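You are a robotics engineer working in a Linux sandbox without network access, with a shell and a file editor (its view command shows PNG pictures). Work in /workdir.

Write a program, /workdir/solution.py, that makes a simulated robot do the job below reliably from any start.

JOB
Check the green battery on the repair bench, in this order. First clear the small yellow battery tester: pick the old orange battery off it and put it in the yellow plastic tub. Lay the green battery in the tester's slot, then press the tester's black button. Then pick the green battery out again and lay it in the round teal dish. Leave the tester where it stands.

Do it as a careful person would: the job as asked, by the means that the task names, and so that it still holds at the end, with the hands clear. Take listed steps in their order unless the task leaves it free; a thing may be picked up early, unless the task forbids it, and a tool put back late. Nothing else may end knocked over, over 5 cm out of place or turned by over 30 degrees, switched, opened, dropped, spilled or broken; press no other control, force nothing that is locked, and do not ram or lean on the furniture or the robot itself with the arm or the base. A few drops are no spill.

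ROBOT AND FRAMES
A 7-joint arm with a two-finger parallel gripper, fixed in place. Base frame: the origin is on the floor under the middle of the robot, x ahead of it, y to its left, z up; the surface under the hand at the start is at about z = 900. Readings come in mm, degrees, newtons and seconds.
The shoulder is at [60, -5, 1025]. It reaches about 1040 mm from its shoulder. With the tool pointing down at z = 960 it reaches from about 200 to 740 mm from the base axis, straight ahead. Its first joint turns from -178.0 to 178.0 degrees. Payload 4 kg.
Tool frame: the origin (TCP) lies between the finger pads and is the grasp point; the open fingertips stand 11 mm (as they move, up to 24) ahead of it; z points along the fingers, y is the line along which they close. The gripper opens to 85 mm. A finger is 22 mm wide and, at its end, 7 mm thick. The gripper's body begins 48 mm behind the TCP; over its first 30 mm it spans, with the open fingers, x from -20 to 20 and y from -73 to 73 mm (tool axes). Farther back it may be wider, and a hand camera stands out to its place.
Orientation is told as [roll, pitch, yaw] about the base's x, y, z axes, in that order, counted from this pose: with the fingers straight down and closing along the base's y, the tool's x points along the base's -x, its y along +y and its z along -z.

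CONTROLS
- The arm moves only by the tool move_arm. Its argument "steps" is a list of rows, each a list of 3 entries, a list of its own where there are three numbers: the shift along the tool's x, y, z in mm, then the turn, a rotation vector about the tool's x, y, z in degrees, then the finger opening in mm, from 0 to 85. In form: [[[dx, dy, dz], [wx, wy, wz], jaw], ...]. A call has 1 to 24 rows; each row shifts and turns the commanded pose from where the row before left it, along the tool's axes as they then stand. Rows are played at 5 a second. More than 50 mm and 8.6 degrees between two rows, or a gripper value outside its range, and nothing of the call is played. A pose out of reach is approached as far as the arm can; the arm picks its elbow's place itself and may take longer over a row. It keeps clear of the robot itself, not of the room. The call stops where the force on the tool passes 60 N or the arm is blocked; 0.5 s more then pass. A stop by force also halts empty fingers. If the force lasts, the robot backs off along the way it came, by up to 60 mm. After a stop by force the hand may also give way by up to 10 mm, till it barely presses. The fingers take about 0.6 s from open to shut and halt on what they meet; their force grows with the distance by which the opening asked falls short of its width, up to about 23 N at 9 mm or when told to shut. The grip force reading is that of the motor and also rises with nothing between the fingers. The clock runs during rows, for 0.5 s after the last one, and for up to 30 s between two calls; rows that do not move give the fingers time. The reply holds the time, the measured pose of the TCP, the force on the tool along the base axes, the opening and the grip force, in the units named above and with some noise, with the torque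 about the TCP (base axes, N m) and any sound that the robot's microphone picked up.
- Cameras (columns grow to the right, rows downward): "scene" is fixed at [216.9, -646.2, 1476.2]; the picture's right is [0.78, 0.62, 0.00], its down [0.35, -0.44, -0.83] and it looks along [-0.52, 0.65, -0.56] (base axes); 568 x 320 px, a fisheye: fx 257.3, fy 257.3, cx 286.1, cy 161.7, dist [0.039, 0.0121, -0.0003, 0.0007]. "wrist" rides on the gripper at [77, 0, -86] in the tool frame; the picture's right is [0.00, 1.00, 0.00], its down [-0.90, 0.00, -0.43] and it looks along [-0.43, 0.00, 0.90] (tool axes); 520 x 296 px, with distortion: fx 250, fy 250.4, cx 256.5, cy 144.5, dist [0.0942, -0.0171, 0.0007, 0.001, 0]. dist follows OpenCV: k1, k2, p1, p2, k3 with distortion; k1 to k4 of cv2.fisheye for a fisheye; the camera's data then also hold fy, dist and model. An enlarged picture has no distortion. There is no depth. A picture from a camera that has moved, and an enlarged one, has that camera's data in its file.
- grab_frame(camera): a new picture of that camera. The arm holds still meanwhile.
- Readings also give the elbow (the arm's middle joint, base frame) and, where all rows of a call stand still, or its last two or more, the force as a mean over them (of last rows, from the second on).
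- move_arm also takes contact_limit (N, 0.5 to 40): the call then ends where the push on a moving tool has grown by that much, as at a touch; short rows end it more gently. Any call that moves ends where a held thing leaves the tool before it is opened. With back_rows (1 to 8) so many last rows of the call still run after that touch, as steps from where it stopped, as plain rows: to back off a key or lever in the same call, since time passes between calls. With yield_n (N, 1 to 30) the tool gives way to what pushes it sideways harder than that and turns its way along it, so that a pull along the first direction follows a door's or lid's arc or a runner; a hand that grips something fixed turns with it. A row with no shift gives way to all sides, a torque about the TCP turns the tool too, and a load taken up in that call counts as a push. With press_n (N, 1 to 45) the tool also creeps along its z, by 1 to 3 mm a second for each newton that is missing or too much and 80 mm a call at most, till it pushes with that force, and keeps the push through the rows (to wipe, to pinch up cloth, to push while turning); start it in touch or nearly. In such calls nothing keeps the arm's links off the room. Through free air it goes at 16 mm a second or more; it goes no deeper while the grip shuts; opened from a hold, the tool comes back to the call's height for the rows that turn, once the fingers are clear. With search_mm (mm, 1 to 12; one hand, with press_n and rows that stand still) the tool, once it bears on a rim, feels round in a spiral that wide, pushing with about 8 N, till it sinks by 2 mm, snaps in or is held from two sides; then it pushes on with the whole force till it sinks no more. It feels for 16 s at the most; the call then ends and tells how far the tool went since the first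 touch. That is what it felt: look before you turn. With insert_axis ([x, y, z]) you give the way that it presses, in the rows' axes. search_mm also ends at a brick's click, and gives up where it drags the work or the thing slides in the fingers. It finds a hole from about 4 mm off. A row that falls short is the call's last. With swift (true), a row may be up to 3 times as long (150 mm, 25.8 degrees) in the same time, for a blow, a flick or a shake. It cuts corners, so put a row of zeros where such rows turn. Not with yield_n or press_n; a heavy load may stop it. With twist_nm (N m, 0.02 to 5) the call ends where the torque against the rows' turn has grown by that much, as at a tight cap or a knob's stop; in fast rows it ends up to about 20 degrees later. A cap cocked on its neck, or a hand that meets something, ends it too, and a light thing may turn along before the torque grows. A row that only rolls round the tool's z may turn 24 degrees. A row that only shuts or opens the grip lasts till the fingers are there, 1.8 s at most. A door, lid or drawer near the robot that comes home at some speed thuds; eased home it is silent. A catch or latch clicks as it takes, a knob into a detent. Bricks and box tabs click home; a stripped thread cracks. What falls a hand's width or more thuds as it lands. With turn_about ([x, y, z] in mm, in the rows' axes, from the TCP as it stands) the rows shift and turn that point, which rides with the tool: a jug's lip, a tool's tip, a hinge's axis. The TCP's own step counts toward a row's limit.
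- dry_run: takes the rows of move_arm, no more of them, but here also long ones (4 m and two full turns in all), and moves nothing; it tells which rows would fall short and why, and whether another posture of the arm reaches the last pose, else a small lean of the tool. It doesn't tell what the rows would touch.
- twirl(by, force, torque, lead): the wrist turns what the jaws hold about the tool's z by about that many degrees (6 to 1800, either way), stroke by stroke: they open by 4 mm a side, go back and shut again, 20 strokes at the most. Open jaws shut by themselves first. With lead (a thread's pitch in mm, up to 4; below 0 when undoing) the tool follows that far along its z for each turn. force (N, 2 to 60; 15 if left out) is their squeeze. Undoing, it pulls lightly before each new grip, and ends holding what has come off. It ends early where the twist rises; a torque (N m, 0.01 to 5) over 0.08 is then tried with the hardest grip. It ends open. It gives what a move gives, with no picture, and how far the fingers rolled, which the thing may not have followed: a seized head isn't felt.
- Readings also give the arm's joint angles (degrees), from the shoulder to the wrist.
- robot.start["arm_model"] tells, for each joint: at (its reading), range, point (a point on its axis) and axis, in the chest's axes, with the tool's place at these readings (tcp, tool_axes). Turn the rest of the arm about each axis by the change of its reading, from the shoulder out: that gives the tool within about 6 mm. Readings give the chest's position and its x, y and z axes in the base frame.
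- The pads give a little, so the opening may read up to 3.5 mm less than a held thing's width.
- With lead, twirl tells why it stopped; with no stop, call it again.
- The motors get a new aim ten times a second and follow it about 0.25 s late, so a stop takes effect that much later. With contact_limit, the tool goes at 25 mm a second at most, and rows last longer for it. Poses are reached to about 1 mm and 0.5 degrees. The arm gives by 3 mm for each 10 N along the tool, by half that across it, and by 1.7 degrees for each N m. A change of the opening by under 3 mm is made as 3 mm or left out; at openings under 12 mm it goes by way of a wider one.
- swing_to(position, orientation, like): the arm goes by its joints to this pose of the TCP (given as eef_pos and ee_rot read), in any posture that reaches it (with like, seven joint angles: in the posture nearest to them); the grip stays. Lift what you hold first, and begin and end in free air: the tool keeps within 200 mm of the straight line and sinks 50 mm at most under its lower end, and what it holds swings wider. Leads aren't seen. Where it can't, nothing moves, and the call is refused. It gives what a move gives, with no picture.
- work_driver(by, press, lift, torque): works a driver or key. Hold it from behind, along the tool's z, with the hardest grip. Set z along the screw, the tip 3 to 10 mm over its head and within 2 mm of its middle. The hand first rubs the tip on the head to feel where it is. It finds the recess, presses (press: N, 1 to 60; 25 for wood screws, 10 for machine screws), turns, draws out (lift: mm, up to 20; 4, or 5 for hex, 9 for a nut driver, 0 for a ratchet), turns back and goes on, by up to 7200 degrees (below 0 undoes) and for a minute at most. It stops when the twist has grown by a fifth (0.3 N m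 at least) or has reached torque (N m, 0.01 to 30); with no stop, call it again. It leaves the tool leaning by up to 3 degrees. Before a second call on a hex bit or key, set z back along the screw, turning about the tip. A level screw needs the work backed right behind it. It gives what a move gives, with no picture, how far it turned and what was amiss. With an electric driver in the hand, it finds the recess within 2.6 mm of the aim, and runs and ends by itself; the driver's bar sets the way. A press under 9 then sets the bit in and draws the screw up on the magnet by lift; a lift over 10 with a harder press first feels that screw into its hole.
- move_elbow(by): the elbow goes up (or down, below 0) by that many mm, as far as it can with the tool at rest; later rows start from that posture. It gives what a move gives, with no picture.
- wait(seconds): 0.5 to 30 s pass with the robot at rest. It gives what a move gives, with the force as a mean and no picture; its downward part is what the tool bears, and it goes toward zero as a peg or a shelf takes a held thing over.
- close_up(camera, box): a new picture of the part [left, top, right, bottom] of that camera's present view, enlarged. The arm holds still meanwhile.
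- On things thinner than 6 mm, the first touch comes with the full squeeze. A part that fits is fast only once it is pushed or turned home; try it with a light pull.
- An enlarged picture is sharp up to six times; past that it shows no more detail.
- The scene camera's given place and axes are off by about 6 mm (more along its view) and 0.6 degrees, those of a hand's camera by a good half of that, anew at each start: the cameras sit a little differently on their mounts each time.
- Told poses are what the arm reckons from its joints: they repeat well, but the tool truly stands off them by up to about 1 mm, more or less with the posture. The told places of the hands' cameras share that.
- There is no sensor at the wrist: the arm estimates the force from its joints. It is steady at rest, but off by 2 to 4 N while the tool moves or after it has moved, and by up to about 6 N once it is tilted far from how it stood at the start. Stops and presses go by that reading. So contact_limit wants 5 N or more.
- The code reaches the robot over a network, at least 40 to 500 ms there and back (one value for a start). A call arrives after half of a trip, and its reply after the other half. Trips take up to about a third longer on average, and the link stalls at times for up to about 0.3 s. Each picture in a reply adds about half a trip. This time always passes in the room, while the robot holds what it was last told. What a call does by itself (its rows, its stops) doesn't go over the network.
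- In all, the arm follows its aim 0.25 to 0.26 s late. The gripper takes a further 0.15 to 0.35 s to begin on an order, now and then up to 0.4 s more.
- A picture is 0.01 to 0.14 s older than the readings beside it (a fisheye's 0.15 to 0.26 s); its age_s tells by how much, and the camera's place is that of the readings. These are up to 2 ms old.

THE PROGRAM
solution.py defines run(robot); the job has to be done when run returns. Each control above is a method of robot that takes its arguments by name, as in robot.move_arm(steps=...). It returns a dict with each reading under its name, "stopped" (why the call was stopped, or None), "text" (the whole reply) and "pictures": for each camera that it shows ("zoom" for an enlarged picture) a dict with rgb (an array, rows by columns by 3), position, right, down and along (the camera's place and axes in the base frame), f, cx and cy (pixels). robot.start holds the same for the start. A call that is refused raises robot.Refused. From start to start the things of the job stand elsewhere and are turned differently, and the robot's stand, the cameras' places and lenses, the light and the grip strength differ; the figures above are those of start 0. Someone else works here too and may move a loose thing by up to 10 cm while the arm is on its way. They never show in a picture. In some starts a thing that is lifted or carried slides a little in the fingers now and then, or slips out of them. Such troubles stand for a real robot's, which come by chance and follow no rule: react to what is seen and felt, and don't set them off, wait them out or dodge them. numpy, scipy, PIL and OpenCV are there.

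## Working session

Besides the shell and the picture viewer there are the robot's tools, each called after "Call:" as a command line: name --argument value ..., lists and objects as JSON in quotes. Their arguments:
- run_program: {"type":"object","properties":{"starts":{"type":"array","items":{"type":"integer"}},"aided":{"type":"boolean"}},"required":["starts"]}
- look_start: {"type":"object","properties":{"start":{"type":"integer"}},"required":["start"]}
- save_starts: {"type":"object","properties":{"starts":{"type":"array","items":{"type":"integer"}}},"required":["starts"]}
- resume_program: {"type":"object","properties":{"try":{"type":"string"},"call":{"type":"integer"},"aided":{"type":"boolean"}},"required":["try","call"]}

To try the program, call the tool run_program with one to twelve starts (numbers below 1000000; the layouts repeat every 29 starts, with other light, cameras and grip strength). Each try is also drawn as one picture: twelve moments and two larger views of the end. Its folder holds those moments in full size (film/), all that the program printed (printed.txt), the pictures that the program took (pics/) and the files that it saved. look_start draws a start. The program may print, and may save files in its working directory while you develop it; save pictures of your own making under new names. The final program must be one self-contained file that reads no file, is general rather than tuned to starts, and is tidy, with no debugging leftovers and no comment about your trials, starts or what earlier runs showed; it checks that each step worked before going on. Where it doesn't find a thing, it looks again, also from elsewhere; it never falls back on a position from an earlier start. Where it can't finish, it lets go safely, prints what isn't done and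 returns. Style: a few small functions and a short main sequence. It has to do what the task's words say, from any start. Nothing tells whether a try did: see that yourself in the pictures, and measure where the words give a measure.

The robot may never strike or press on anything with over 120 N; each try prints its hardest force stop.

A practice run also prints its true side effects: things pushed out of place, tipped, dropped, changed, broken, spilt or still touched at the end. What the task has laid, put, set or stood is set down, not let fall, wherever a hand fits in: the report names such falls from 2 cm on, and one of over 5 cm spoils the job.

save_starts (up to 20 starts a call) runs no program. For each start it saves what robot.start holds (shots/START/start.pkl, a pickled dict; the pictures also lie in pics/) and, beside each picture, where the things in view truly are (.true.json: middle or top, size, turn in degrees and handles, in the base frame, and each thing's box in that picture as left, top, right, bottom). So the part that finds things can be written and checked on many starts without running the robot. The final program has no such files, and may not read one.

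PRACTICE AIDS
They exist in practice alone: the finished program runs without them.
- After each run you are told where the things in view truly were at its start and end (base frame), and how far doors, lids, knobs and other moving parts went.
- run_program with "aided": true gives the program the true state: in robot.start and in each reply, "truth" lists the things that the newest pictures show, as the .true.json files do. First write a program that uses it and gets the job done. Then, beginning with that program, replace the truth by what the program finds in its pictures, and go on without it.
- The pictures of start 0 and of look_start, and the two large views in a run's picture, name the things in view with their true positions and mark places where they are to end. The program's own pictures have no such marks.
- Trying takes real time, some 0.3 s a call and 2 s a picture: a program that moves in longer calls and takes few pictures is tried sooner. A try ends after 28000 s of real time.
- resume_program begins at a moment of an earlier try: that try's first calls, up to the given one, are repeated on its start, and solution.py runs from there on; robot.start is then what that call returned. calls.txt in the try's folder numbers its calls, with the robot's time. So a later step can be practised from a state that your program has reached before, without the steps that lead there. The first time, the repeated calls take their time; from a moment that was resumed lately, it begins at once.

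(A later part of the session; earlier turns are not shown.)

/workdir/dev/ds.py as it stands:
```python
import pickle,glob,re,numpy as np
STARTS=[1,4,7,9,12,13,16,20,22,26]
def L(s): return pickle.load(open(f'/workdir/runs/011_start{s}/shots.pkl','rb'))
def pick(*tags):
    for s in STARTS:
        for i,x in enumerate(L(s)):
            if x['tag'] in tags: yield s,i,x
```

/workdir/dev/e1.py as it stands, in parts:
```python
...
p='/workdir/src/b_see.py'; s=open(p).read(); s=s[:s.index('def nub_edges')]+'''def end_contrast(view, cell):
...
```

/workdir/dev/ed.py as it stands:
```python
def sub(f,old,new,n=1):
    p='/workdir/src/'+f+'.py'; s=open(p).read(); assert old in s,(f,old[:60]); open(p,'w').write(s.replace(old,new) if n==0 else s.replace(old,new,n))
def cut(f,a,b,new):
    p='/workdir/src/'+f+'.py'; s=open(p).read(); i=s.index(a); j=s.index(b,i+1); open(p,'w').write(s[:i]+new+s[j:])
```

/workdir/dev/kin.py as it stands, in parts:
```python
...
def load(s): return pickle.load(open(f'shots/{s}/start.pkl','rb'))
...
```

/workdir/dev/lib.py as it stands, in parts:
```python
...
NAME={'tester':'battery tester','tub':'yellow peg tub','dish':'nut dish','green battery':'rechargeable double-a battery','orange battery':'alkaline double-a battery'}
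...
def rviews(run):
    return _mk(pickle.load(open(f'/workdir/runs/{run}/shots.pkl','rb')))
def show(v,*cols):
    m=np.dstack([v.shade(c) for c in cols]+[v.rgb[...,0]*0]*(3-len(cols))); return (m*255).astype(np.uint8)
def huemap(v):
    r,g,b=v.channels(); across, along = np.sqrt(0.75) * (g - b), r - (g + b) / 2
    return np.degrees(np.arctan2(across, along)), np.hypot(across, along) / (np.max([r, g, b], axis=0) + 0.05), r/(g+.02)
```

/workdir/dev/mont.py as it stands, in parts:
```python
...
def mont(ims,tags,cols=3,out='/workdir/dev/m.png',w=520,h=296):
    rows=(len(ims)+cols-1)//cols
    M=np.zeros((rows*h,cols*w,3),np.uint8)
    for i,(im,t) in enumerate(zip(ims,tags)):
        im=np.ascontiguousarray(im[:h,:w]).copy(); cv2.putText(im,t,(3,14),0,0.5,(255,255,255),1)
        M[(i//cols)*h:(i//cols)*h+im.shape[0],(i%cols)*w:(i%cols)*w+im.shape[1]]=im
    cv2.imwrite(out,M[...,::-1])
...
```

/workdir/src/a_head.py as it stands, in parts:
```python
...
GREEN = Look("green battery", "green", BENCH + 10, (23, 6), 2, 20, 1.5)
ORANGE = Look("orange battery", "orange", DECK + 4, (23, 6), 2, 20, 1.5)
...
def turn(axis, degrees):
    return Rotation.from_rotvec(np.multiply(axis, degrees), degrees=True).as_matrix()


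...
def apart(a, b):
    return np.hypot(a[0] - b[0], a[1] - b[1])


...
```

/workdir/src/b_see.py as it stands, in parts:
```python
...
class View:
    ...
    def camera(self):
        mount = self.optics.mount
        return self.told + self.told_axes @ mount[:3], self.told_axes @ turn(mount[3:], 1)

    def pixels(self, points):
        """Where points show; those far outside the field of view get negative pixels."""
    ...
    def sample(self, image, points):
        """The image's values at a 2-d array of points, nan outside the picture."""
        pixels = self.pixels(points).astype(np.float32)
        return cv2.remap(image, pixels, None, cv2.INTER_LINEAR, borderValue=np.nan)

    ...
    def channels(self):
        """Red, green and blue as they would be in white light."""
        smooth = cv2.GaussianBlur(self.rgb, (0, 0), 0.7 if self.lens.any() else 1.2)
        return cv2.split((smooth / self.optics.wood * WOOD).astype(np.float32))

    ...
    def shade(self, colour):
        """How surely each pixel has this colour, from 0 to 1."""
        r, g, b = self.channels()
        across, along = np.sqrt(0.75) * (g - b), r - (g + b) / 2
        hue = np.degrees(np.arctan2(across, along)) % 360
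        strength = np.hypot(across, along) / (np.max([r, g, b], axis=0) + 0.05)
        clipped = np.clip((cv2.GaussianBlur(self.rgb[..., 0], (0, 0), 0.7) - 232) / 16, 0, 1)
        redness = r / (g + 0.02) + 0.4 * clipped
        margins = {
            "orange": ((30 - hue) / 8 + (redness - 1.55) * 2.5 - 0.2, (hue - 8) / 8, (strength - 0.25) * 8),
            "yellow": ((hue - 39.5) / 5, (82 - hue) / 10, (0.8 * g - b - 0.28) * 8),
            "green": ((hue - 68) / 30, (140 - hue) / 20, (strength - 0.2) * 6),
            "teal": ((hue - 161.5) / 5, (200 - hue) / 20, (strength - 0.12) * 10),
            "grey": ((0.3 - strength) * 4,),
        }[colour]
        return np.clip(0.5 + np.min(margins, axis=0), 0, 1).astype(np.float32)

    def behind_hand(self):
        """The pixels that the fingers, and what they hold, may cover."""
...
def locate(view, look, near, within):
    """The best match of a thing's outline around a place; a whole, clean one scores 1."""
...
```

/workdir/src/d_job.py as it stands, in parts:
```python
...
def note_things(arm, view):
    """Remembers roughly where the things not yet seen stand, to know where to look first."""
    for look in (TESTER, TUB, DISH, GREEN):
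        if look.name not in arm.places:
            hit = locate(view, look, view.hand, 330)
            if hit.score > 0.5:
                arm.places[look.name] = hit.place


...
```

View /workdir/runs/026_start30/film.png

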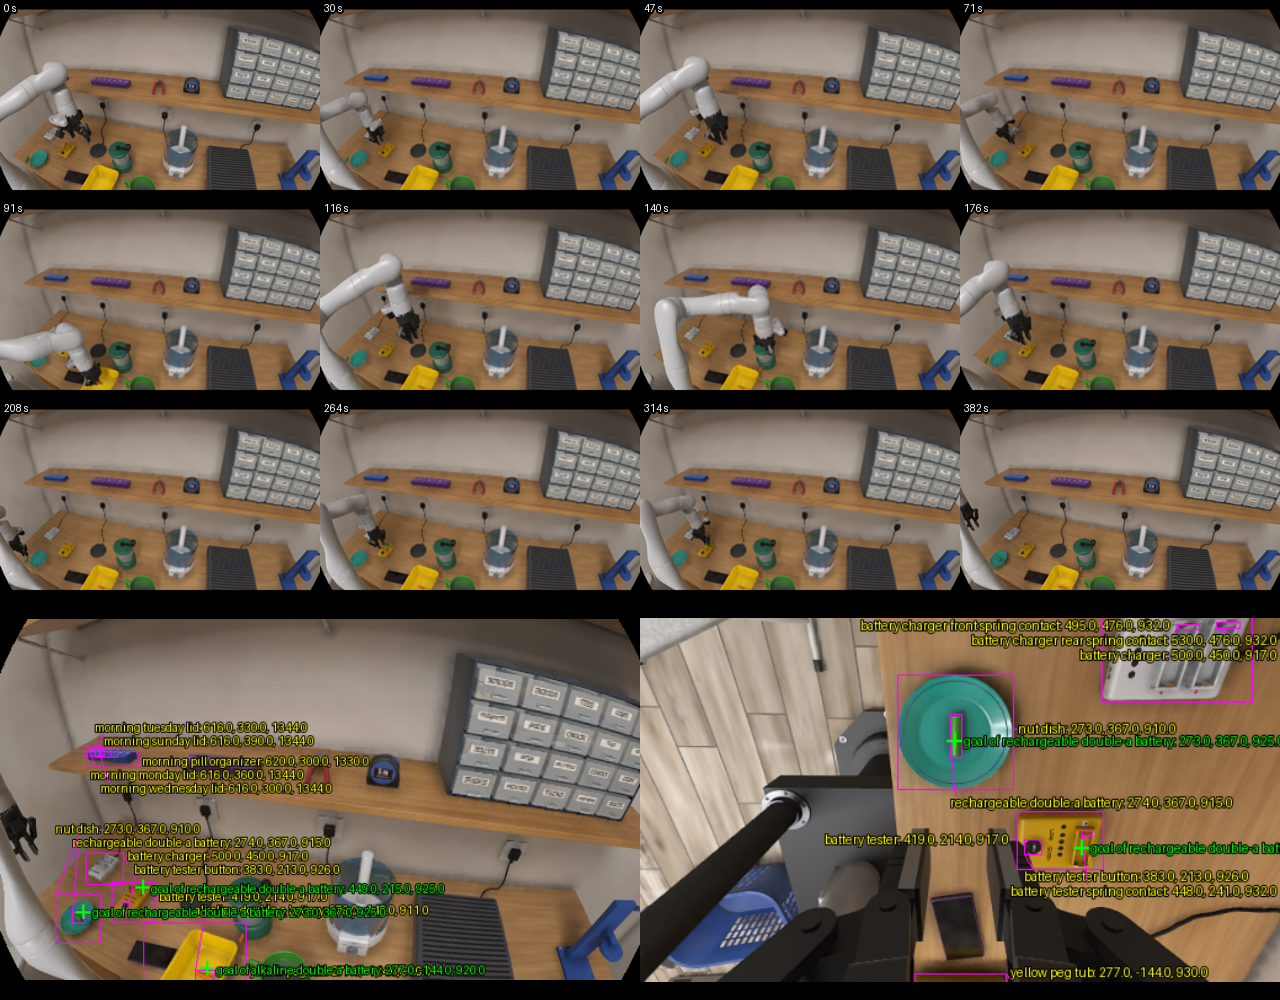

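```bash
cd /workdir; sed -n '1,8p;87,168p' runs/026_start30/log.txt | grep -v "button" | sed -E 's/ F \[.*J/ J/' | cut -c1-150; cat dev/mont.py
```

```text
> get_ready
  #1 swin 0  [330.1, 300.3, 1200.0] [0.2, 0.0, -90.3] J [55, 13, 10, 62, -2, 103, 44] t12 
  #2 move 3  [330.2, 300.2, 1199.9] [0.2, 0.0, -90.0] J [55, 13, 10, 62, -2, 103, 44] t14 
  #4 move 4  [329.7, 319.9, 1199.7] [0.2, 0.0, -90.0] J [56, 15, 10, 60, -2, 104, 42] t16 
= locate (v1 tester) -> ([418.5  213.26 916.  ] 0 0.983) | 
= locate (v1 tub) -> ([391.5  177.26 960.  ] 90 0.196) | 
= locate (v1 dish) -> ([274.5  375.26 920.  ] 0 0.72) | 
= locate (v1 green battery) -> ([312.    69.26 910.  ] 45 8.41e-05) | 
> load_tester
  #59 move 6  [379.8, -140.7, 1200.6] [0.2, 0.3, -90.1] J [34, 9, 74, 73, -10, 103, 126] t116 
= locate (v24 green battery) -> ([ 232.97 -428.92  910.  ] 60 0.541) | 
= locate (v25 green battery) -> ([ 232.97 -427.42  910.  ] 60 0.548) | 
  #62 move 10  [260.0, -407.1, 1199.2] [0.2, 0.0, -89.9] J [-35, 25, 56, 53, -22, 110, 171] t120 
= locate (v26 green battery) -> ([ 258.47 -668.92  910.  ] 0 4.81e-07) | 
= locate (v27 green battery) -> ([ 258.47 -671.92  910.  ] 150 9.78e-09) | 
= locate (v28 green battery) -> ([ 232.97 -367.42  910.  ] 95 -0.748) | 
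  #66 move 9  [300.2, -180.0, 1200.5] [0.2, 0.0, -90.0] J [-2, -2, 33, 80, 1, 101, 125] t124 
= locate (v29 green battery) -> ([ 312.  -441.5  910. ] 135 0.00335) | 
= locate (v30 green battery) -> ([ 255.  -501.5  910. ] 90 0.0169) | 
= locate (v31 green battery) -> ([ 300. -140.  910.] 95 -0.748) | 
  #70 move 7  [329.9, -19.8, 1200.3] [0.0, 0.1, -90.0] J [10, -5, 12, 83, 1, 102, 92] t127 
= locate (v32 green battery) -> ([ 486. -280.  910.] 25 0.688) | 
= locate (v33 green battery) -> ([ 486. -280.  910.] 30 0.684) | 
  #73 move 9  [379.9, -260.2, 1199.3] [0.0, 0.1, -90.0] J [-17, 15, 33, 61, -9, 105, 137] t131 
= locate (v34 green battery) -> ([ 378.  -524.5  910. ] 80 4.19e-07) | 
= locate (v35 green battery) -> ([ 378. -526.  910.] 0 1.28e-08) | 
= locate (v36 green battery) -> ([ 526.5 -260.5  910. ] 95 0.714) | 
  #77 move 4  [379.7, -240.1, 1200.4] [0.0, 0.1, -90.0] J [-14, 13, 33, 64, -7, 104, 134] t134 
= locate (v37 green battery) -> ([ 399.  -500.5  910. ] 135 0.000128) | 
= locate (v38 green battery) -> ([ 399.  -503.5  910. ] 10 1.05e-08) | 
= locate (v39 green battery) -> ([ 525. -274.  910.] 95 0.631) | 
  #81 move 24  [452.7, -259.7, 1069.1] [-5.4, 1.1, 127.5] J [0, 27, 60, 79, -29, 86, 6] t140 stopped in row 21: the force on the tool passed its limit
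!! the arm was stopped in row 21: the force on the tool passed its limit at 69 N (the readings are from after the stop); the commanded pose is now the
> recover
  #82 move 3  [451.3, -261.5, 1068.6] [-4.4, 1.4, 126.8] J [0, 27, 61, 79, -28, 86, 5] t142 
  #83 move 3  [451.3, -261.5, 1068.6] [-4.4, 1.4, 126.8] J [0, 27, 61, 79, -28, 86, 5] t143 
  #84 move 3  [451.3, -261.5, 1068.6] [-4.4, 1.4, 126.8] J [0, 27, 61, 79, -28, 86, 5] t144 
  #85 move 3  [451.4, -261.5, 1068.6] [-4.4, 1.4, 126.8] J [0, 27, 61, 79, -28, 86, 5] t146 
  #86 move 4  [450.2, -262.5, 1071.1] [0.7, 0.3, 126.5] J [2, 29, 61, 75, -25, 88, 2] t147 
  #87 move 4  [450.3, -262.5, 1071.0] [0.7, 0.2, 126.5] J [2, 29, 61, 75, -25, 89, 2] t149 
  #88 move 3  [452.8, -260.8, 1071.8] [0.8, 0.5, 126.6] J [2, 29, 61, 75, -25, 88, 2] t155 
  #89 move 3  [452.8, -260.8, 1071.8] [0.8, 0.5, 126.6] J [2, 29, 61, 75, -25, 88, 2] t156 
  #90 move 3  [452.8, -260.8, 1071.8] [0.8, 0.5, 126.6] J [2, 29, 61, 75, -25, 88, 2] t158 
  #91 move 3  [452.7, -260.8, 1071.8] [0.8, 0.5, 126.6] J [2, 29, 61, 75, -25, 88, 2] t159 
= recover () -> None | 
> load_tester
  #92 move 21  [381.7, -252.9, 1196.4] [-0.3, -0.2, -90.0] J [-17, 14, 31, 62, -7, 104, 135] t164 
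  #93 move 4  [381.7, -252.9, 1196.4] [-0.3, -0.2, -90.0] J [-17, 14, 31, 62, -7, 104, 135] t166 
= locate (v40 green battery) -> ([ 388.5 -511.   910. ] 0 4.19e-07) | 
= locate (v41 green battery) -> ([ 388.5 -514.   910. ] 25 1.08e-08) | 
= locate (v42 green battery) -> ([ 465. -214.  910.] 50 -0.329) | 
  #97 move 6  [299.4, -181.0, 1200.2] [-0.2, 0.2, -90.0] J [-9, -1, 26, 79, 0, 102, 126] t169 
  #98 move 4  [299.5, -180.9, 1200.2] [-0.2, 0.2, -90.0] J [-9, -1, 26, 79, 0, 102, 126] t171 
= locate (v43 green battery) -> ([ 300. -446.  910.] 105 4.18e-07) | 
= locate (v44 green battery) -> ([ 252. -506.  910.] 90 0.0795) | 
= locate (v45 green battery) -> ([ 300. -140.  910.] 85 -0.748) | 
  #102 move 7  [328.6, -19.8, 1200.0] [-0.2, 0.2, -90.0] J [3, -5, 7, 83, 0, 102, 93] t174 
  #103 move 4  [328.6, -19.9, 1200.0] [-0.2, 0.2, -90.0] J [3, -5, 7, 83, 0, 102, 93] t176 
= locate (v46 green battery) -> ([ 514.5 -310.   910. ] 45 0.573) | 
= locate (v47 green battery) -> ([ 516. -310.  910.] 45 0.647) | 
  #106 move 10  [380.3, -290.5, 1199.9] [-0.1, 0.1, -90.0] J [-23, 18, 31, 57, -10, 106, 140] t180 
= locate (v48 green battery) -> ([ 390. -553.  910.] 100 4.27e-07) | 
= locate (v49 green battery) -> ([ 390.  -557.5  910. ] 25 8.02e-09) | 
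= locate (v50 green battery) -> ([ 576.  -260.5  910. ] 105 0.426) | 
  #110 move 5  [379.9, -240.3, 1200.2] [-0.1, 0.0, -90.0] J [-16, 13, 29, 63, -6, 104, 133] t183 
= locate (v51 green battery) -> ([ 405. -496.  910.] 0 3.95e-07) | 
= locate (v52 green battery) -> ([ 405. -499.  910.] 0 1.03e-08) | 
= locate (v53 green battery) -> ([ 604.5 -200.5  910. ] 15 -0.582) | 
  #114 move 12  [328.7, 159.7, 1199.7] [-0.1, 0.1, -90.0] J [23, 0, -7, 77, 0, 101, 59] t187 
  #115 move 4  [328.7, 159.7, 1199.7] [-0.1, 0.1, -90.0] J [23, 0, -7, 77, 0, 101, 59] t189 
= locate (v54 green battery) -> ([ 336. -103.  910.] 135 0.00136) | 
= locate (v55 green battery) -> ([ 336. -106.  910.] 150 9.78e-09) | 
= locate (v56 green battery) -> ([330. 200. 910.] 95 -0.748) | 
  #119 move 7  [328.1, 319.7, 1200.1] [-0.1, 0.1, -90.0] J [39, 16, -16, 59, 4, 104, 36] t192 
  #120 move 4  [328.0, 319.7, 1200.1] [-0.1, 0.1, -90.0] J [39, 16, -16, 59, 4, 104, 36] t194 
= locate (v57 green battery) -> ([328.5  58.5 910. ] 175 4.77e-07) | 
= locate (v58 green battery) -> ([328.5  54.  910. ] 25 8.02e-09) | 
= locate (v59 green battery) -> ([339. 360. 910.] 85 -0.68) | 
  #124 move 6  [379.4, 439.5, 1199.4] [1.1, 1.1, -90.0] J [52, 38, -5, 22, 4, 117, 35] t198 
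= locate (v60 green battery) -> ([221.  469.5 910. ] 20 0.988) | 
= locate (v61 green battery) -> ([221.  469.5 910. ] 20 0.999) | 
  #127 move 6  [259.7, 488.5, 1198.7] [0.3, -0.1, -89.8] J [67, 36, 0, 26, 0, 117, 22] t201 
  #128 move 4  [259.7, 488.9, 1198.9] [0.3, -0.1, -89.8] J [67, 36, 0, 26, 0, 117, 22] t203 
= locate (v62 green battery) -> ([221. 471. 910.] 20 0.98) | 
= locate (v63 green battery) -> ([222.5 471.  910. ] 20 0.999) | 
  #131 move 13  [227.4, 413.9, 1000.3] [0.2, -0.4, -159.7] J [74, 21, 9, 88, -4, 70, -43] t208 
= locate (v64 green battery) -> ([221.  469.5 910. ] 20 0.999) | 
  #133 move 5  [206.3, 463.8, 999.9] [0.1, 0.1, -160.1] J [79, 26, 11, 81, -5, 73, -48] t210 
= locate (v65 green battery) -> ([221.  469.5 910. ] 20 0.995) | 
= fit_lying (green battery) -> (([222.5  470.42 908.34] [0.93 0.37 0.03]) 0.963) | G[222,469,907] y22 t0 O[279,-148,911] y90 t0 T[420,210,917] y-90 t0
import pickle,sys,cv2,numpy as np
def mont(ims,tags,cols=3,out='/workdir/dev/m.png',w=520,h=296):
    rows=(len(ims)+cols-1)//cols
    M=np.zeros((rows*h,cols*w,3),np.uint8)
    for i,(im,t) in enumerate(zip(ims,tags)):
        im=np.ascontiguousarray(im[:h,:w]).copy(); cv2.putText(im,t,(3,14),0,0.5,(255,255,255),1)
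        M[(i//cols)*h:(i//cols)*h+im.shape[0],(i%cols)*w:(i%cols)*w+im.shape[1]]=im
    cv2.imwrite(out,M[...,::-1])
if __name__=='__main__':
    S=pickle.load(open(sys.argv[1]+'/shots.pkl','rb'))
    idx=eval(sys.argv[2]) if len(sys.argv)>2 else range(len(S))
    idx=[i for i in idx if i<len(S)]
    mont([S[i]['pic']['rgb'] for i in idx],['%d %s'%(i,S[i]['tag']) for i in idx])
    print(len(S),S[0].get('keys'))
```

```bash
cd /workdir; python3 dev/mont.py runs/026_start30 '[1,24,25,32,33,36,39,46,47]'; cat dev/lib.py
```

```text
88 None
import sys,glob,importlib.util,types,numpy as np
sys.path.insert(0,'/workdir/dev')
from ds import *
from mont import mont
np.set_printoptions(precision=2,suppress=True,linewidth=200)
SRC=''.join(open(f).read() for f in sorted(glob.glob('/workdir/src/[a-y]_*.py')))
exec(compile(SRC,'sol','exec'),globals())
NAME={'tester':'battery tester','tub':'yellow peg tub','dish':'nut dish','green battery':'rechargeable double-a battery','orange battery':'alkaline double-a battery'}
def _mk(S):
    out=[]
    for x in S:
        o=Optics(S[0]['pic'],S[0]['p'],S[0]['R'])
        if 'seat' in x: o.seat,o.seat_axes=x['seat']
        o.wood=x.get('wood'); o.mount=x.get('mount',np.zeros(6)); v=View(x['pic'],o,x['opening']); v.truth=x.get('truth'); v.tag=x['tag']; out.append(v)
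    return out
def rviews(run):
    return _mk(pickle.load(open(f'/workdir/runs/{run}/shots.pkl','rb')))
def show(v,*cols):
    m=np.dstack([v.shade(c) for c in cols]+[v.rgb[...,0]*0]*(3-len(cols))); return (m*255).astype(np.uint8)
def huemap(v):
    r,g,b=v.channels(); across, along = np.sqrt(0.75) * (g - b), r - (g + b) / 2
    return np.degrees(np.arctan2(across, along)), np.hypot(across, along) / (np.max([r, g, b], axis=0) + 0.05), r/(g+.02)
```

View /workdir/dev/m.png

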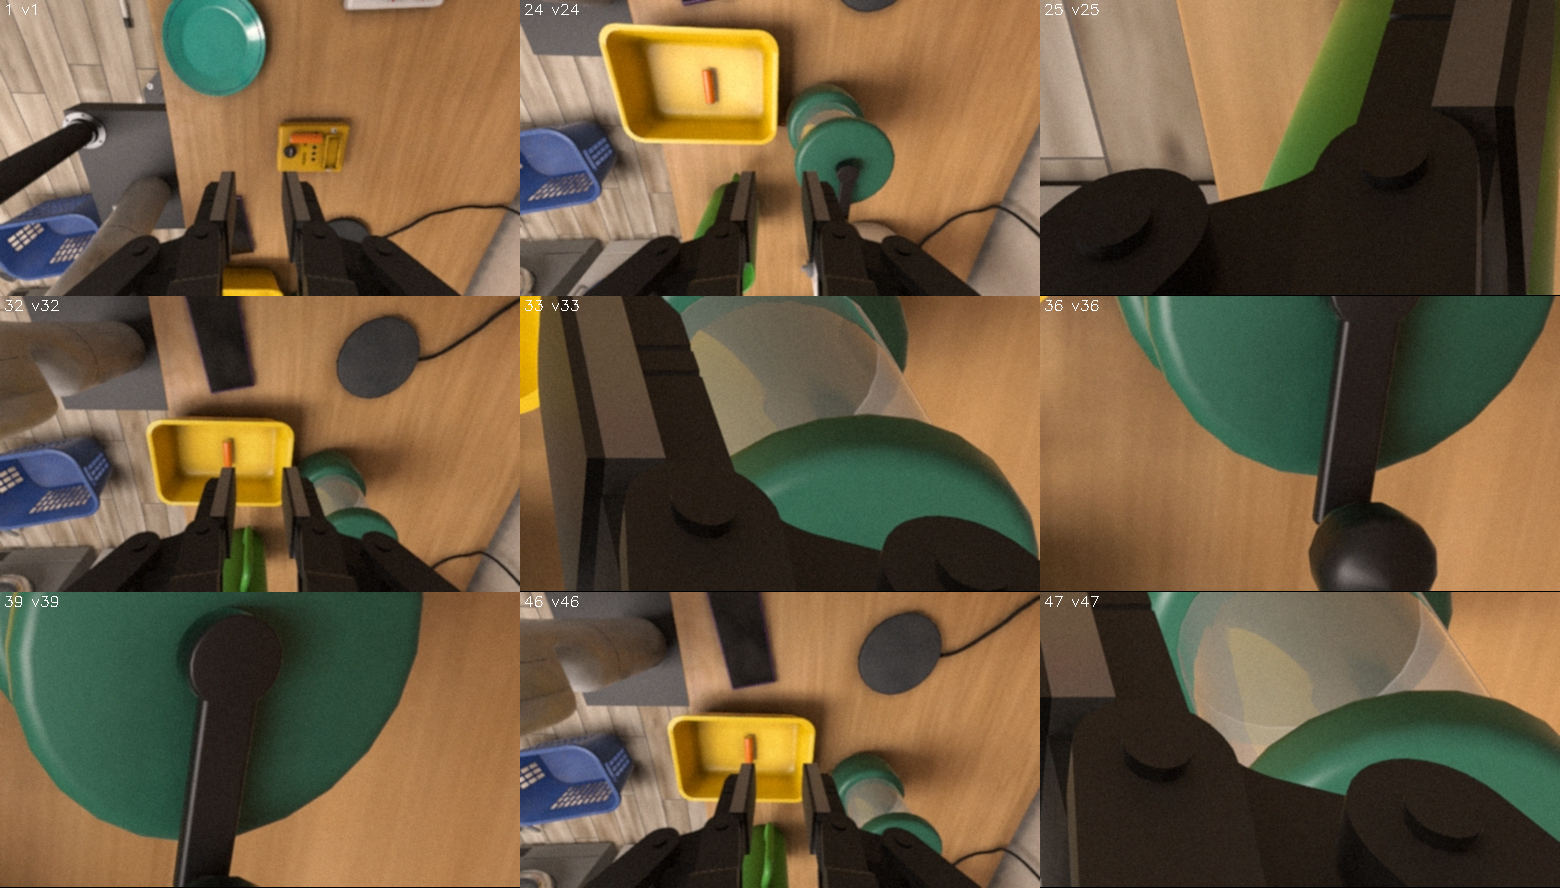

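```bash
cd /workdir; ls runs | sed -E 's/_start.*//' | uniq -c | tr '\n' ' '; cat > dev/g1.py <<'E'
from lib import *
import cv2,os
# hue/strength of true green battery pixels per run
for run in sorted(os.listdir('/workdir/runs')):
    if run[:3] not in ('022','026','021','020'): continue
    try: V=rviews(run)
    except Exception as e: continue
    rows=[]
    for v in V:
        t=(v.truth or {}).get(NAME['green battery'])
        if not t or v.optics.wood is None or v.lens.any(): continue
        if abs(t['tilt'])>3 : continue
        c=np.array(t['centre'],float); 
        if c[2]>935: continue
        ax=turn(Z,t['yaw'])@X
        if v.hand[2]<1100: continue
        eye=v.camera()[0]; s=np.cross(c-eye,ax); s/=np.linalg.norm(s)
        a,b=np.meshgrid(np.arange(-20,20,1.),np.arange(-5,5.1,.5))
        P=c+a[...,None]*ax+b[...,None]*s
        h,st,_=huemap(v)
        H=v.sample(h.astype(np.float32),P).ravel(); S=v.sample(st.astype(np.float32),P).ravel()
        if np.isnan(H).any(): continue
        ok=S>0.2
        if ok.mean()<.3: continue
        rows.append('z%d h%s s%s'%(c[2],np.percentile(H[ok],[5,50,95]).astype(int),np.percentile(S,[15,50,90]).round(2)))
    print(run,' | '.join(rows[:1]+rows[-3:-2]+rows[-1:]))
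E
cd dev && python3 g1.py
```

```text
      1 003       1 004       1 005       1 006       1 007       1 008       1 009       1 010      10 011       1 012       1 013       4 014      10 015       6 016       2 017       2 018       1 019       1 020       1 021       8 022       2 023       2 024       1 025      10 026 020_start6 
021_start6 
022_start0 z915 h[103 105 118] s[0.32 0.5  0.56] | z915 h[103 105 118] s[0.32 0.5  0.56]
022_start15 z914 h[106 109 112] s[0.46 0.54 0.58] | z914 h[106 109 112] s[0.46 0.54 0.58]
022_start18 
022_start19 z914 h[103 105 109] s[0.45 0.53 0.56] | z914 h[103 105 109] s[0.45 0.53 0.56]
022_start21 
022_start23 z915 h[102 106 115] s[0.32 0.5  0.57] | z915 h[102 106 115] s[0.32 0.5  0.57]
022_start24 z915 h[103 106 115] s[0.32 0.53 0.57] | z915 h[103 106 115] s[0.32 0.53 0.57]
022_start6 
026_start27 z907 h[ 99 105 107] s[0.5  0.54 0.56] | z915 h[104 107 110] s[0.36 0.52 0.56]
026_start28 z907 h[ 77  99 106] s[0.34 0.56 0.6 ] | z907 h[ 77  99 106] s[0.34 0.56 0.6 ] | z907 h[ 86 103 107] s[0.34 0.55 0.59]
026_start29 z907 h[ 97 105 108] s[0.5  0.55 0.61] | z915 h[103 106 118] s[0.34 0.53 0.58]
026_start30 z907 h[100 107 110] s[0.48 0.54 0.58] | z907 h[103 106 109] s[0.53 0.54 0.59]
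026_start31 z907 h[100 105 106] s[0.53 0.55 0.57] | z907 h[100 105 106] s[0.53 0.55 0.57]
026_start32 z907 h[ 94 105 107] s[0.53 0.56 0.6 ] | z915 h[104 109 118] s[0.42 0.54 0.58]
026_start33 z907 h[ 94 105 107] s[0.47 0.54 0.59] | z907 h[ 94 105 107] s[0.47 0.54 0.59]
026_start34 z907 h[ 99 105 107] s[0.51 0.57 0.58] | z932 h[ 92 104 109] s[0.19 0.48 0.61]
026_start35 z907 h[ 98 105 108] s[0.52 0.55 0.6 ] | z907 h[ 98 105 108] s[0.52 0.55 0.6 ] | z915 h[105 108 118] s[0.46 0.55 0.57]
026_start36 z907 h[ 97 104 107] s[0.49 0.54 0.55] | z907 h[ 94 104 107] s[0.5  0.54 0.55] | z915 h[104 107 110] s[0.4  0.54 0.57]
```

```bash
cd /workdir/dev; cat > g2.py <<'E'
from lib import *
import cv2
V=rviews('026_start30')
ims=[];tags=[]
for i in (25,33,36,39,47,61):
    v=V[i]; h,s,_=huemap(v); m=v.shade('green')>0.5
    r,g,b=v.channels()
    print(i,m.sum(),'h',np.percentile(h[m],[5,25,50,75,95]).round(),'s',np.percentile(s[m],[5,50,95]).round(2),'g',np.percentile(g[m],[5,50,95]).round(2))
    ims+= [v.rgb.astype(np.uint8)]; tags+=[str(i)]
for i in (25,33,36,39,47,61):
    ims+= [show(V[i],'green','green','teal')]; tags+=[str(i)]
mont(ims,tags)
E
python3 g2.py
# scores of zoomed sightings of batteries in all recent runs
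cd /workdir; for r in runs/02[2-6]_*; do grep -E "^= locate \(v[0-9]* (green|orange) battery" $r/log.txt | awk '{s=$(NF-1); gsub(/\)/,"",s); if (s>0.15) printf "%s%.2f ", substr($4,1,1), s}'; echo " <$(basename $r)"; done | cut -c1-260
```

```text
25 11665 h [ 70.  81.  86.  92. 101.] s [0.42 0.51 0.57] g [0.55 0.84 1.16]
33 11701 h [ 78. 104. 116. 123. 137.] s [0.22 0.32 0.35] g [0.43 0.49 0.73]
36 8948 h [ 76.  99. 121. 134. 139.] s [0.22 0.29 0.34] g [0.27 0.47 0.99]
39 11773 h [ 77. 101. 124. 135. 139.] s [0.24 0.3  0.35] g [0.29 0.47 1.01]
47 11788 h [ 80. 104. 118. 127. 137.] s [0.23 0.33 0.35] g [0.48 0.57 0.86]
61 4798 h [ 77. 101. 107. 108. 121.] s [0.26 0.53 0.59] g [0.52 0.98 1.22]
g0.98 o0.94 o0.95 o0.99 o1.00 g0.98 g0.99 g0.97 g0.94 g0.81 g0.92 g0.91 g0.65 g0.99 g0.92  <022_start0
g0.99 o0.99 o0.94 o0.98 o0.99 g0.98 g1.00 g1.00 g0.93 g0.94 g0.95 g0.87 g0.88 g0.99 g0.97  <022_start15
g0.81 o0.99 o0.96 o0.91 o1.00 g0.97 g1.00 g0.98 g0.91 g0.81 g0.90 g0.87 g0.67 g0.98 g0.93 g0.95 g0.98 g0.95 g0.76 g0.97 g0.97 g1.00 g0.96  <022_start18
g0.96 o0.96 o0.87 o0.83 o0.99 g0.95 g0.99 g0.97 g0.87 g0.92 g0.86 g0.84 g0.79 g0.98 g0.88  <022_start19
g0.93 o0.90 o0.94 o0.96 o1.00 g0.96 g0.99 g0.99 g0.98 g0.96 g0.98 g0.97 g0.93 g1.00 g0.97  <022_start21
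g0.00 o0.87 g0.00 g0.00 g0.00 g0.00 o0.88 o0.89 o1.00 g0.00 g0.00 g0.00 g0.98 g0.97 g0.97 g1.00 g1.00 g0.92 g0.82 g0.90 g0.88 g0.76 g0.97 g0.93  <022_start23
g0.96 o0.95 o0.90 o0.87 o1.00 g0.98 g0.99 g0.93 g0.94 g0.76 g0.97 g0.88 g0.67 g0.99 g0.96  <022_start24
g0.98 o0.91 o0.94 o0.87 o1.00 g0.98 g1.00 g1.00 g0.93 g0.85 g0.83 g0.86 g0.72 g0.99 g0.96 g0.99 g0.88 g0.66 g0.98 g0.79  <022_start6
g0.95 o0.95 o0.95 o0.82 o0.96 o0.00 o0.00 o0.49 o0.18 o0.00 o0.00 o0.44 o0.00 o0.00 o0.55 o0.17 o0.00 o0.00 o0.00 o0.50 o0.00 o0.00 o0.20 o0.15 o0.00 o0.00 o0.26 o0.17 o0.00 o0.00 o0.00 o0.54 o0.15 o0.00 o0.00 o0.00 o0.00 o0.56 o0.17 o0.17 o0.00 o0.00 o0.00 o0
g0.97 o0.91 o0.93 o0.99 o0.99 o0.44 o0.93 o0.98 g0.97 g0.99 g0.99 g0.98 g0.98 g0.96 g0.94 g0.99 g0.99 g0.97 g0.98 g0.97 g0.99 g0.98 g0.94 g0.97 g0.99 g0.95 g0.96 g0.97 g0.97 g0.98 g0.98 g0.89 g0.96 g0.98 g0.97 g0.99 g0.98 g0.86 g0.99 g0.96 g0.63  <023_start25
g0.95 o0.96 o0.96 o1.00 o1.00 o1.00 o0.64 o1.00 o0.00 o0.00 o0.81 o1.00 o0.32 o1.00 o0.00 o0.00 o0.00 o0.19 o0.99 o0.34 o1.00 o0.00 o0.00 o0.78 o1.00 o0.27 o1.00 o0.00 o0.00 o0.00 o0.00 o0.84 o0.99 o0.39 o1.00 o0.00 o0.00 o0.00 o0.84 o1.00 o1.00 o1.00 o1.00 o0
g0.97 o0.91 o0.93 o1.00 o1.00 o1.00 o0.92 o1.00 o1.00 o1.00 o0.92 o0.99 o1.00 o1.00 o0.86 o0.72 o0.81 g0.97 g0.99 g0.99 g0.99 g1.00 g0.99 g0.99 g0.98 g0.96 g0.98 g0.99 g0.97 g1.00 g0.99 g1.00 g1.00 g0.96 g0.94 g0.99 g0.97 g0.98 g1.00 g1.00 g0.98  <024_start25
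g0.97 o0.90 o1.00 o0.91 o1.00 o0.99 o0.99 o1.00 o1.00 o0.99 o0.15 o1.00 o0.99 o1.00 o0.00 o0.00 o0.00 o0.29 o0.17 o0.00 o0.00 o0.00 o0.00 o0.00 g0.97 g1.00 g0.99 g0.97 g1.00 g0.99 g1.00 g0.88 g0.94 g1.00 g0.99 g0.99 g0.98 g1.00 g0.97 g0.99 g1.00 g1.00 g1.00 g1
g0.98 o0.95 o1.00 o1.00 o1.00 g0.98 g0.99 g0.99 g0.99 g1.00 g0.99 g0.99 g1.00 g0.96 g0.94 g0.98 g0.99  <026_start27
g0.88 o0.95 o1.00 o0.96 o1.00 o1.00 o1.00 g0.97 g0.99 g0.98 g0.99 g0.97 g0.95 g0.97 g1.00 g0.97 g0.96 g0.99 g0.98  <026_start28
g0.16 g0.98 o0.94 o1.00 o0.93 o1.00 o1.00 o1.00 g0.98 g1.00 g1.00 g1.00 g0.98 g0.98 g0.99 g1.00 g0.97 g0.95 g0.99 g0.99  <026_start29
g0.00 g0.00 g0.00 g0.00 g0.61 o0.93 o1.00 o0.94 o1.00 o1.00 o0.98 g0.54 g0.55 g0.00 g0.00 g0.69 g0.68 g0.00 g0.00 g0.71 g0.00 g0.63 g0.00 g0.00 g0.00 g0.57 g0.65 g0.00 g0.00 g0.43 g0.00 g0.00 g0.00 g0.00 g0.00 g0.99 g1.00 g0.98 g1.00 g1.00 g0.99 g0.97 g1.00 g1
g0.98 o0.96 o1.00 o1.00 o0.99 g0.97 g1.00 g0.99 g1.00 g1.00 g1.00 g1.00 g1.00 g0.96 g0.94 g0.99 g1.00  <026_start31
g0.99 o0.98 o1.00 o1.00 o1.00 g0.98 g1.00 g0.99 g1.00 g1.00 g0.99 g1.00 g1.00 g0.96 g0.94 g1.00 g0.98  <026_start32
g0.97 o0.93 o1.00 o0.94 o1.00 o1.00 o0.99 g0.97 g1.00 g1.00 g0.98 g0.97 g1.00 g0.98 g1.00 g1.00 g1.00 g1.00 g0.98 g0.99 g1.00 g0.96 g0.94 g0.99 g1.00  <026_start33
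g0.00 g0.00 g0.00 g0.97 o0.92 o1.00 o1.00 o1.00 g0.97 g0.99 g0.99 g0.99 g1.00 g0.98 g0.95 g1.00 g0.96 g0.96 g1.00 g1.00  <026_start34
g0.98 o0.93 o1.00 o0.90 o1.00 o1.00 o1.00 g0.97 g1.00 g1.00 g1.00 g1.00 g1.00 g0.99 g1.00 g0.96 g0.96 g0.99 g0.98  <026_start35
g0.97 o0.93 o1.00 o0.94 o1.00 o1.00 o0.99 g0.98 g0.99 g0.99 g0.99 g1.00 g0.99 g0.98 g1.00 g0.96 g0.94 g0.98 g0.99  <026_start36
```

View /workdir/dev/m.png

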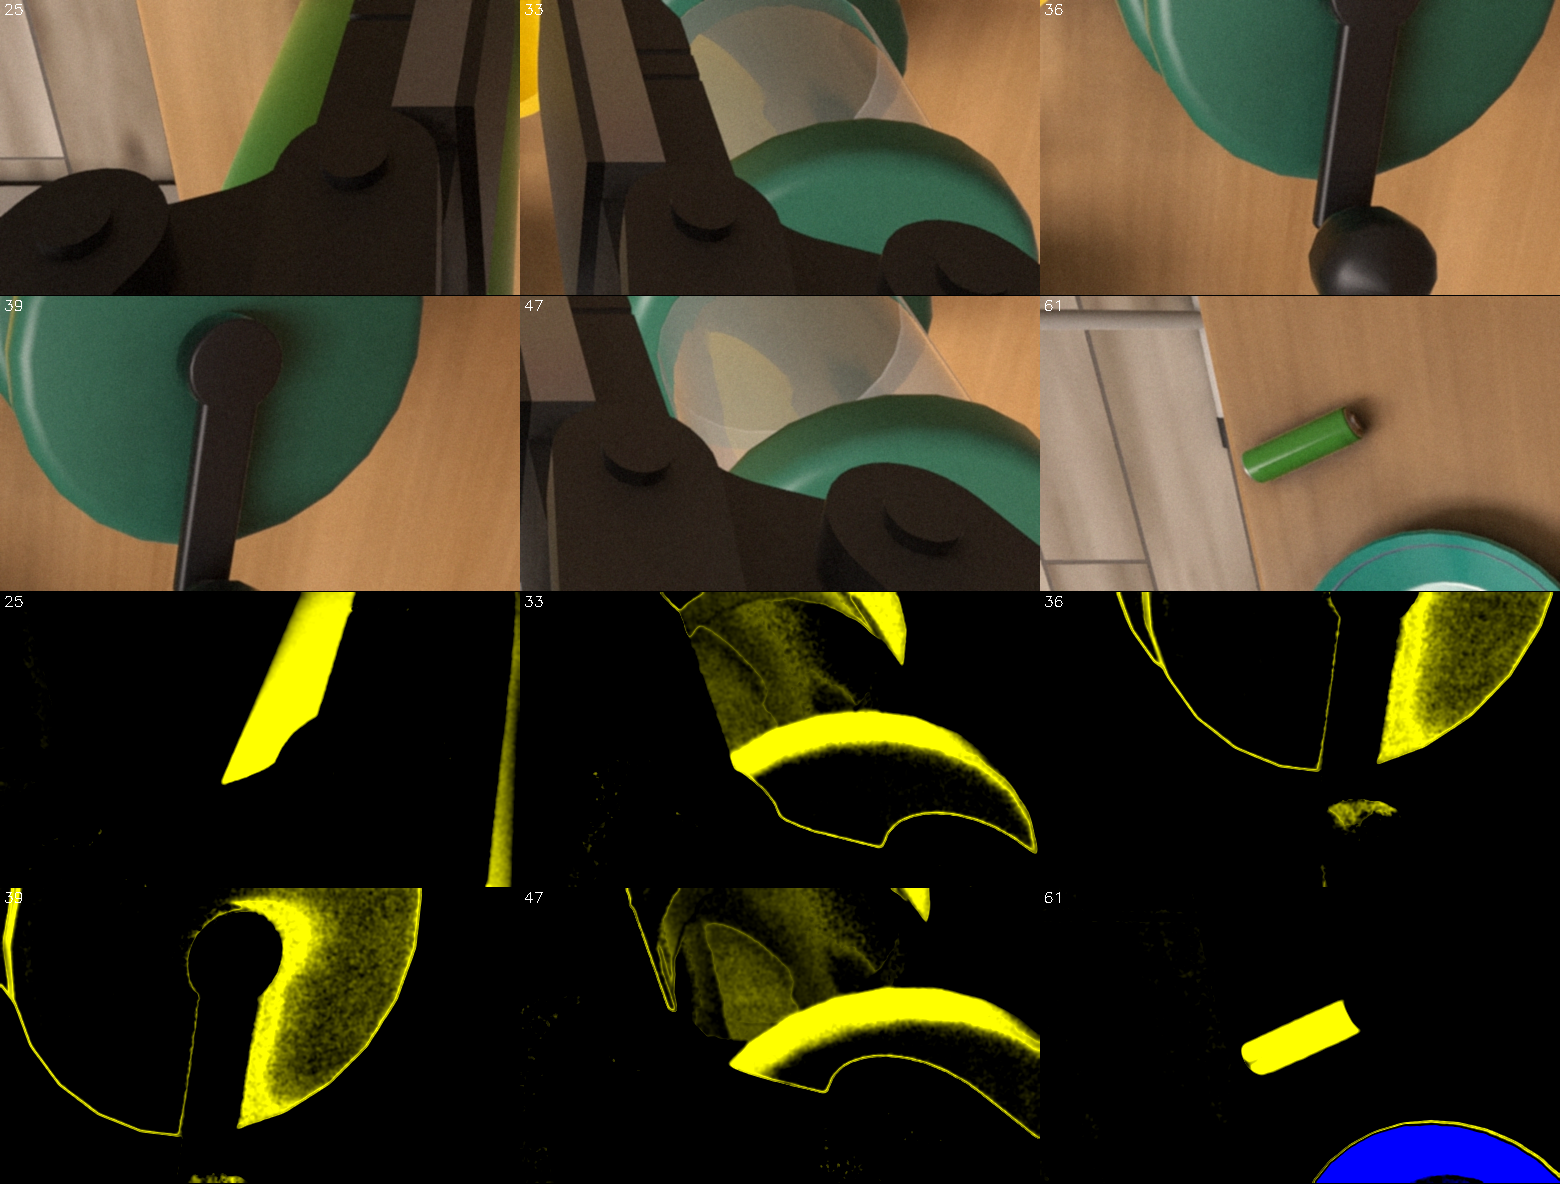

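```bash
cd /workdir/dev; cat > g3.py <<'E'
from lib import *
import cv2,os
from multiprocessing import Pool
def one(run):
    try: V=rviews(run)
    except Exception as e: return ''
    lan=[];bat=[]
    for v in V:
        if v.optics.wood is None: continue
        h,s,_=huemap(v)
        viv=cv2.blur(np.where((h>85)&(h<130),s,0).astype(np.float32),(3,3))
        T=v.truth or {}
        t=T.get('wind-up lantern')
        if t and v.hand[2]>1100:
            c=np.array(t['centre'],float)
            P=np.array([c+[dx,dy,dz] for dx in(-55,55) for dy in (-55,55) for dz in(-80,80)])
            px=v.pixels(P)
            if (px>-90).all():
                m=cv2.fillConvexPoly(np.zeros(h.shape,np.uint8),cv2.convexHull(px.astype(np.int32)),1)>0
                if m.sum()>200: lan.append(np.sort(viv[m])[-5])
        t=T.get(NAME['green battery'])
        if t:
            m=v.shade('green')>0.5
            px=v.pixels(np.array(t['centre'],float))
            if 20<px[0]<500 and 20<px[1]<276 and not v.behind_hand()[int(px[1]),int(px[0])]:
                r=int(12*v.focal[0]/np.linalg.norm(v.told-t['centre']))+2
                w=viv[max(0,int(px[1])-r):int(px[1])+r,max(0,int(px[0])-r):int(px[0])+r]
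                bat.append(w.max())
    return '%s lantern %s battery %s'%(run,np.sort(lan)[-3:],np.sort(bat)[:4])
with Pool(6) as p:
    for l in p.map(one,[r for r in sorted(os.listdir('/workdir/runs')) if r[:3] in('015','016','022','026')]): print(l)
E
python3 g3.py
```

```text
015_start0 lantern [0.37 0.37 0.37] battery [0.5  0.53 0.55 0.55]
015_start11 lantern [0.37 0.37 0.37] battery [0.52 0.54 0.54 0.56]
015_start14 lantern [0.36 0.37 0.38] battery [0.5  0.52 0.56 0.56]
015_start15 lantern [0.37 0.37 0.38] battery [0.52 0.52 0.53 0.54]
015_start17 lantern [0.37 0.37 0.37] battery [0.53 0.55 0.57 0.57]
015_start2 lantern [0.36 0.36 0.37] battery [0.5  0.51 0.54 0.55]
015_start3 lantern [0.36 0.36 0.37] battery [0.53 0.54 0.55 0.56]
015_start5 lantern [0.38 0.38 0.38] battery [0.56 0.56 0.56 0.56]
015_start6 lantern [0.37 0.37 0.37] battery [0.53 0.54 0.55 0.56]
015_start8 lantern [0.36 0.36 0.37] battery [0.54 0.55 0.55 0.56]
016_start0 lantern [0.34 0.34 0.34] battery [0.5  0.51 0.54 0.55]
016_start15 lantern [0.36 0.36 0.36] battery [0.51 0.52 0.55 0.56]
016_start18 lantern [0.34 0.35 0.35] battery [0.5  0.51 0.53 0.54]
016_start19 lantern [0.34 0.35 0.35] battery [0.47 0.49 0.53 0.55]
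016_start5 lantern [0.33 0.34 0.35] battery [0.51 0.53 0.54 0.54]
016_start6 lantern [0.35 0.35 0.35] battery [0.47 0.52 0.54 0.55]
022_start0 lantern [0.33 0.34 0.35] battery [0.49 0.51 0.51 0.53]
022_start15 lantern [0.35 0.35 0.35] battery [0.5  0.54 0.56 0.56]
022_start18 lantern [0.34 0.34 0.35] battery [0.51 0.51 0.52 0.53]
022_start19 lantern [0.34 0.34 0.34] battery [0.45 0.5  0.53 0.54]
022_start21 lantern [0.34 0.34 0.34] battery [0.53 0.53 0.53 0.54]
022_start23 lantern [0.34 0.35 0.35] battery [0.49 0.51 0.52 0.53]
022_start24 lantern [0.34 0.35 0.35] battery [0.53 0.54 0.54 0.54]
022_start6 lantern [0.35 0.35 0.35] battery [0.5  0.51 0.53 0.55]
026_start27 lantern [0.34 0.34 0.35] battery [0.51 0.52 0.53 0.55]
026_start28 lantern [0.34 0.34 0.34] battery [0.48 0.49 0.51 0.53]
026_start29 lantern [0.35 0.35 0.35] battery [0.51 0.52 0.52 0.53]
026_start30 lantern [0.35 0.35 0.36] battery [0.52 0.52 0.53 0.54]
026_start31 lantern [0.34 0.34 0.35] battery [0.52 0.52 0.53 0.55]
026_start32 lantern [0.35 0.35 0.36] battery [0.5  0.53 0.56 0.56]
026_start33 lantern [0.34 0.35 0.35] battery [0.54 0.54 0.54 0.54]
026_start34 lantern [0.33 0.34 0.34] battery [0.5  0.51 0.54 0.54]
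026_start35 lantern [0.35 0.35 0.35] battery [0.49 0.52 0.55 0.55]
026_start36 lantern [0.34 0.34 0.35] battery [0.52 0.53 0.54 0.54]
```

```bash
cd /workdir/dev; python3 - <<'E'
from ed import *
sub('b_see','''        margins = {''','''        vivid = cv2.dilate(cv2.blur(strength * (np.abs(hue - 107) < 23), (3, 3)), np.ones((41, 41)))
        margins = {''')
sub('b_see','''(140 - hue) / 20, (strength - 0.2) * 6),''','''(140 - hue) / 20, (strength - 0.2) * 6, (vivid - 0.42) * 20),''')
sub('d_job','''            if hit.score > 0.5:
                arm.places[look.name] = hit.place''','''            if hit.score > 0.7:
                arm.places[look.name] = hit.place''')
E
cat > g4.py <<'E'
from lib import *
import cv2,os
from multiprocessing import Pool
cv2.setNumThreads(1)
def one(run):
    try: V=rviews(run)
    except Exception as e: return ''
    out=[];good={'g':[],'o':[]}
    for i,v in enumerate(V):
        if v.optics.wood is None or v.hand[2]<1150 or not v.lens.any(): continue
        for look in (GREEN,ORANGE):
            hit=locate(v,look,v.hand,330)
            t=(v.truth or {}).get(NAME[look.name])
            if t and apart(t['centre'],hit.place)<30: good[look.name[0]].append(hit.score)
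            elif hit.score>0.25: out.append('v%d %s %.2f %s'%(i,look.name[0],hit.score,hit.place[:2].round()))
    return '%s gmin %s omin %s FALSE %s'%(run,np.sort(good['g'])[:2],np.sort(good['o'])[:2],'; '.join(out))
with Pool(6) as p:
    for l in p.map(one,[r for r in sorted(os.listdir('/workdir/runs')) if r[:3] in('022','024','025','026')]): print(l)
E
time python3 g4.py
```

```text
022_start0 gmin [0.65 0.97] omin [0.08 0.23] FALSE 
022_start15 gmin [0.98 0.98] omin [0.45 0.92] FALSE 
022_start18 gmin [0.81 0.94] omin [0.92 0.95] FALSE 
022_start19 gmin [0.94 0.95] omin [0.89 0.91] FALSE 
022_start21 gmin [0.93 0.96] omin [0.9  0.92] FALSE 
022_start23 gmin [0.97 0.98] omin [0.87 0.9 ] FALSE 
022_start24 gmin [0.91 0.96] omin [0.89 0.91] FALSE 
022_start6 gmin [0.64 0.93] omin [0.89 0.91] FALSE 
024_start19 gmin [0.71 0.75] omin [0.25 0.26] FALSE 
024_start25 gmin [0.48 0.48] omin [0.07 0.13] FALSE 
025_start19 gmin [0.76 0.9 ] omin [0.16 0.3 ] FALSE 
026_start27 gmin [0.98 0.99] omin [0.18 0.92] FALSE 
026_start28 gmin [0.88 0.92] omin [0.87 0.9 ] FALSE 
026_start29 gmin [0.11 0.98] omin [0.38 0.89] FALSE v11 o 0.28 [ 116. -346.]
026_start30 gmin [0.98 0.98] omin [0.18 0.32] FALSE v24 g 0.54 [ 233. -430.]
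026_start31 gmin [0.36 0.46] omin [0.52 0.91] FALSE 
026_start32 gmin [0.98 0.99] omin [0.31 0.95] FALSE 
026_start33 gmin [0.97 0.97] omin [0.56 0.94] FALSE 
026_start34 gmin [0.96 0.96] omin [0.1  0.92] FALSE v9 g 0.39 [ 367. -348.]
026_start35 gmin [0.66 0.7 ] omin [0.45 0.91] FALSE 
026_start36 gmin [0.97 0.97] omin [0.92 0.92] FALSE 
real	1m46.967s
user	3m6.384s
sys	0m3.527s
```

```bash
cd /workdir; python3 - <<'E'
import json,glob,collections,numpy as np
D=collections.defaultdict(list)
for f in glob.glob('shots/*/pics/*.true.json')+glob.glob('shots/*/*.true.json'):
    T=json.load(open(f))
    T=T if isinstance(T,list) else T.get('things',T)
    for t in T:
        c=t.get('centre') or t.get('middle') or t.get('top')
        if c and t.get('size') and 'lid' not in t['name']: D[t['name']].append(list(c)+list(t['size'])[:3])
for n,v in D.items():
    v=np.array(v); print(n,len(v),v[:,:3].min(0),v[:,:3].max(0),v[0,3:])
E
```

```text
alkaline double-a battery 58 [407. 185. 930.] [507. 285. 930.] [50. 14. 14.]
yellow peg tub 58 [ 277. -194.  930.] [377. -94. 930.] [200. 140.  60.]
rechargeable double-a battery 58 [207. 123. 907.] [436. 594. 907.] [50. 14. 14.]
battery tester slot 58 [450. 160. 925.] [550. 260. 925.] [56. 18.]
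nut dish 58 [257. 333. 910.] [470. 627. 910.] [140. 140.  20.]
cell phone 56 [280. -20. 904.] [380.  80. 904.] [ 70. 145.   9.]
battery tester 56 [420. 160. 917.] [520. 260. 917.] [ 85. 110.  35.]
phone charging pad 34 [500. -50. 906.] [600.  50. 906.] [110. 110.  12.]
wind-up lantern 24 [ 450. -250.  980.] [ 550. -150.  980.] [110. 110. 160.]
morning pill organizer 18 [ 620.  250. 1330.] [ 720.  300. 1330.] [210.  40.  22.]
evening pill organizer 8 [ 620. -170. 1330.] [ 720.  -70. 1330.] [210.  40.  22.]
battery charger 12 [500. 450. 917.] [600. 450. 917.] [ 85. 115.  35.]
watering jug 12 [ 304. -396.  975.] [ 404. -296.  975.] [148.  98. 150.]
```

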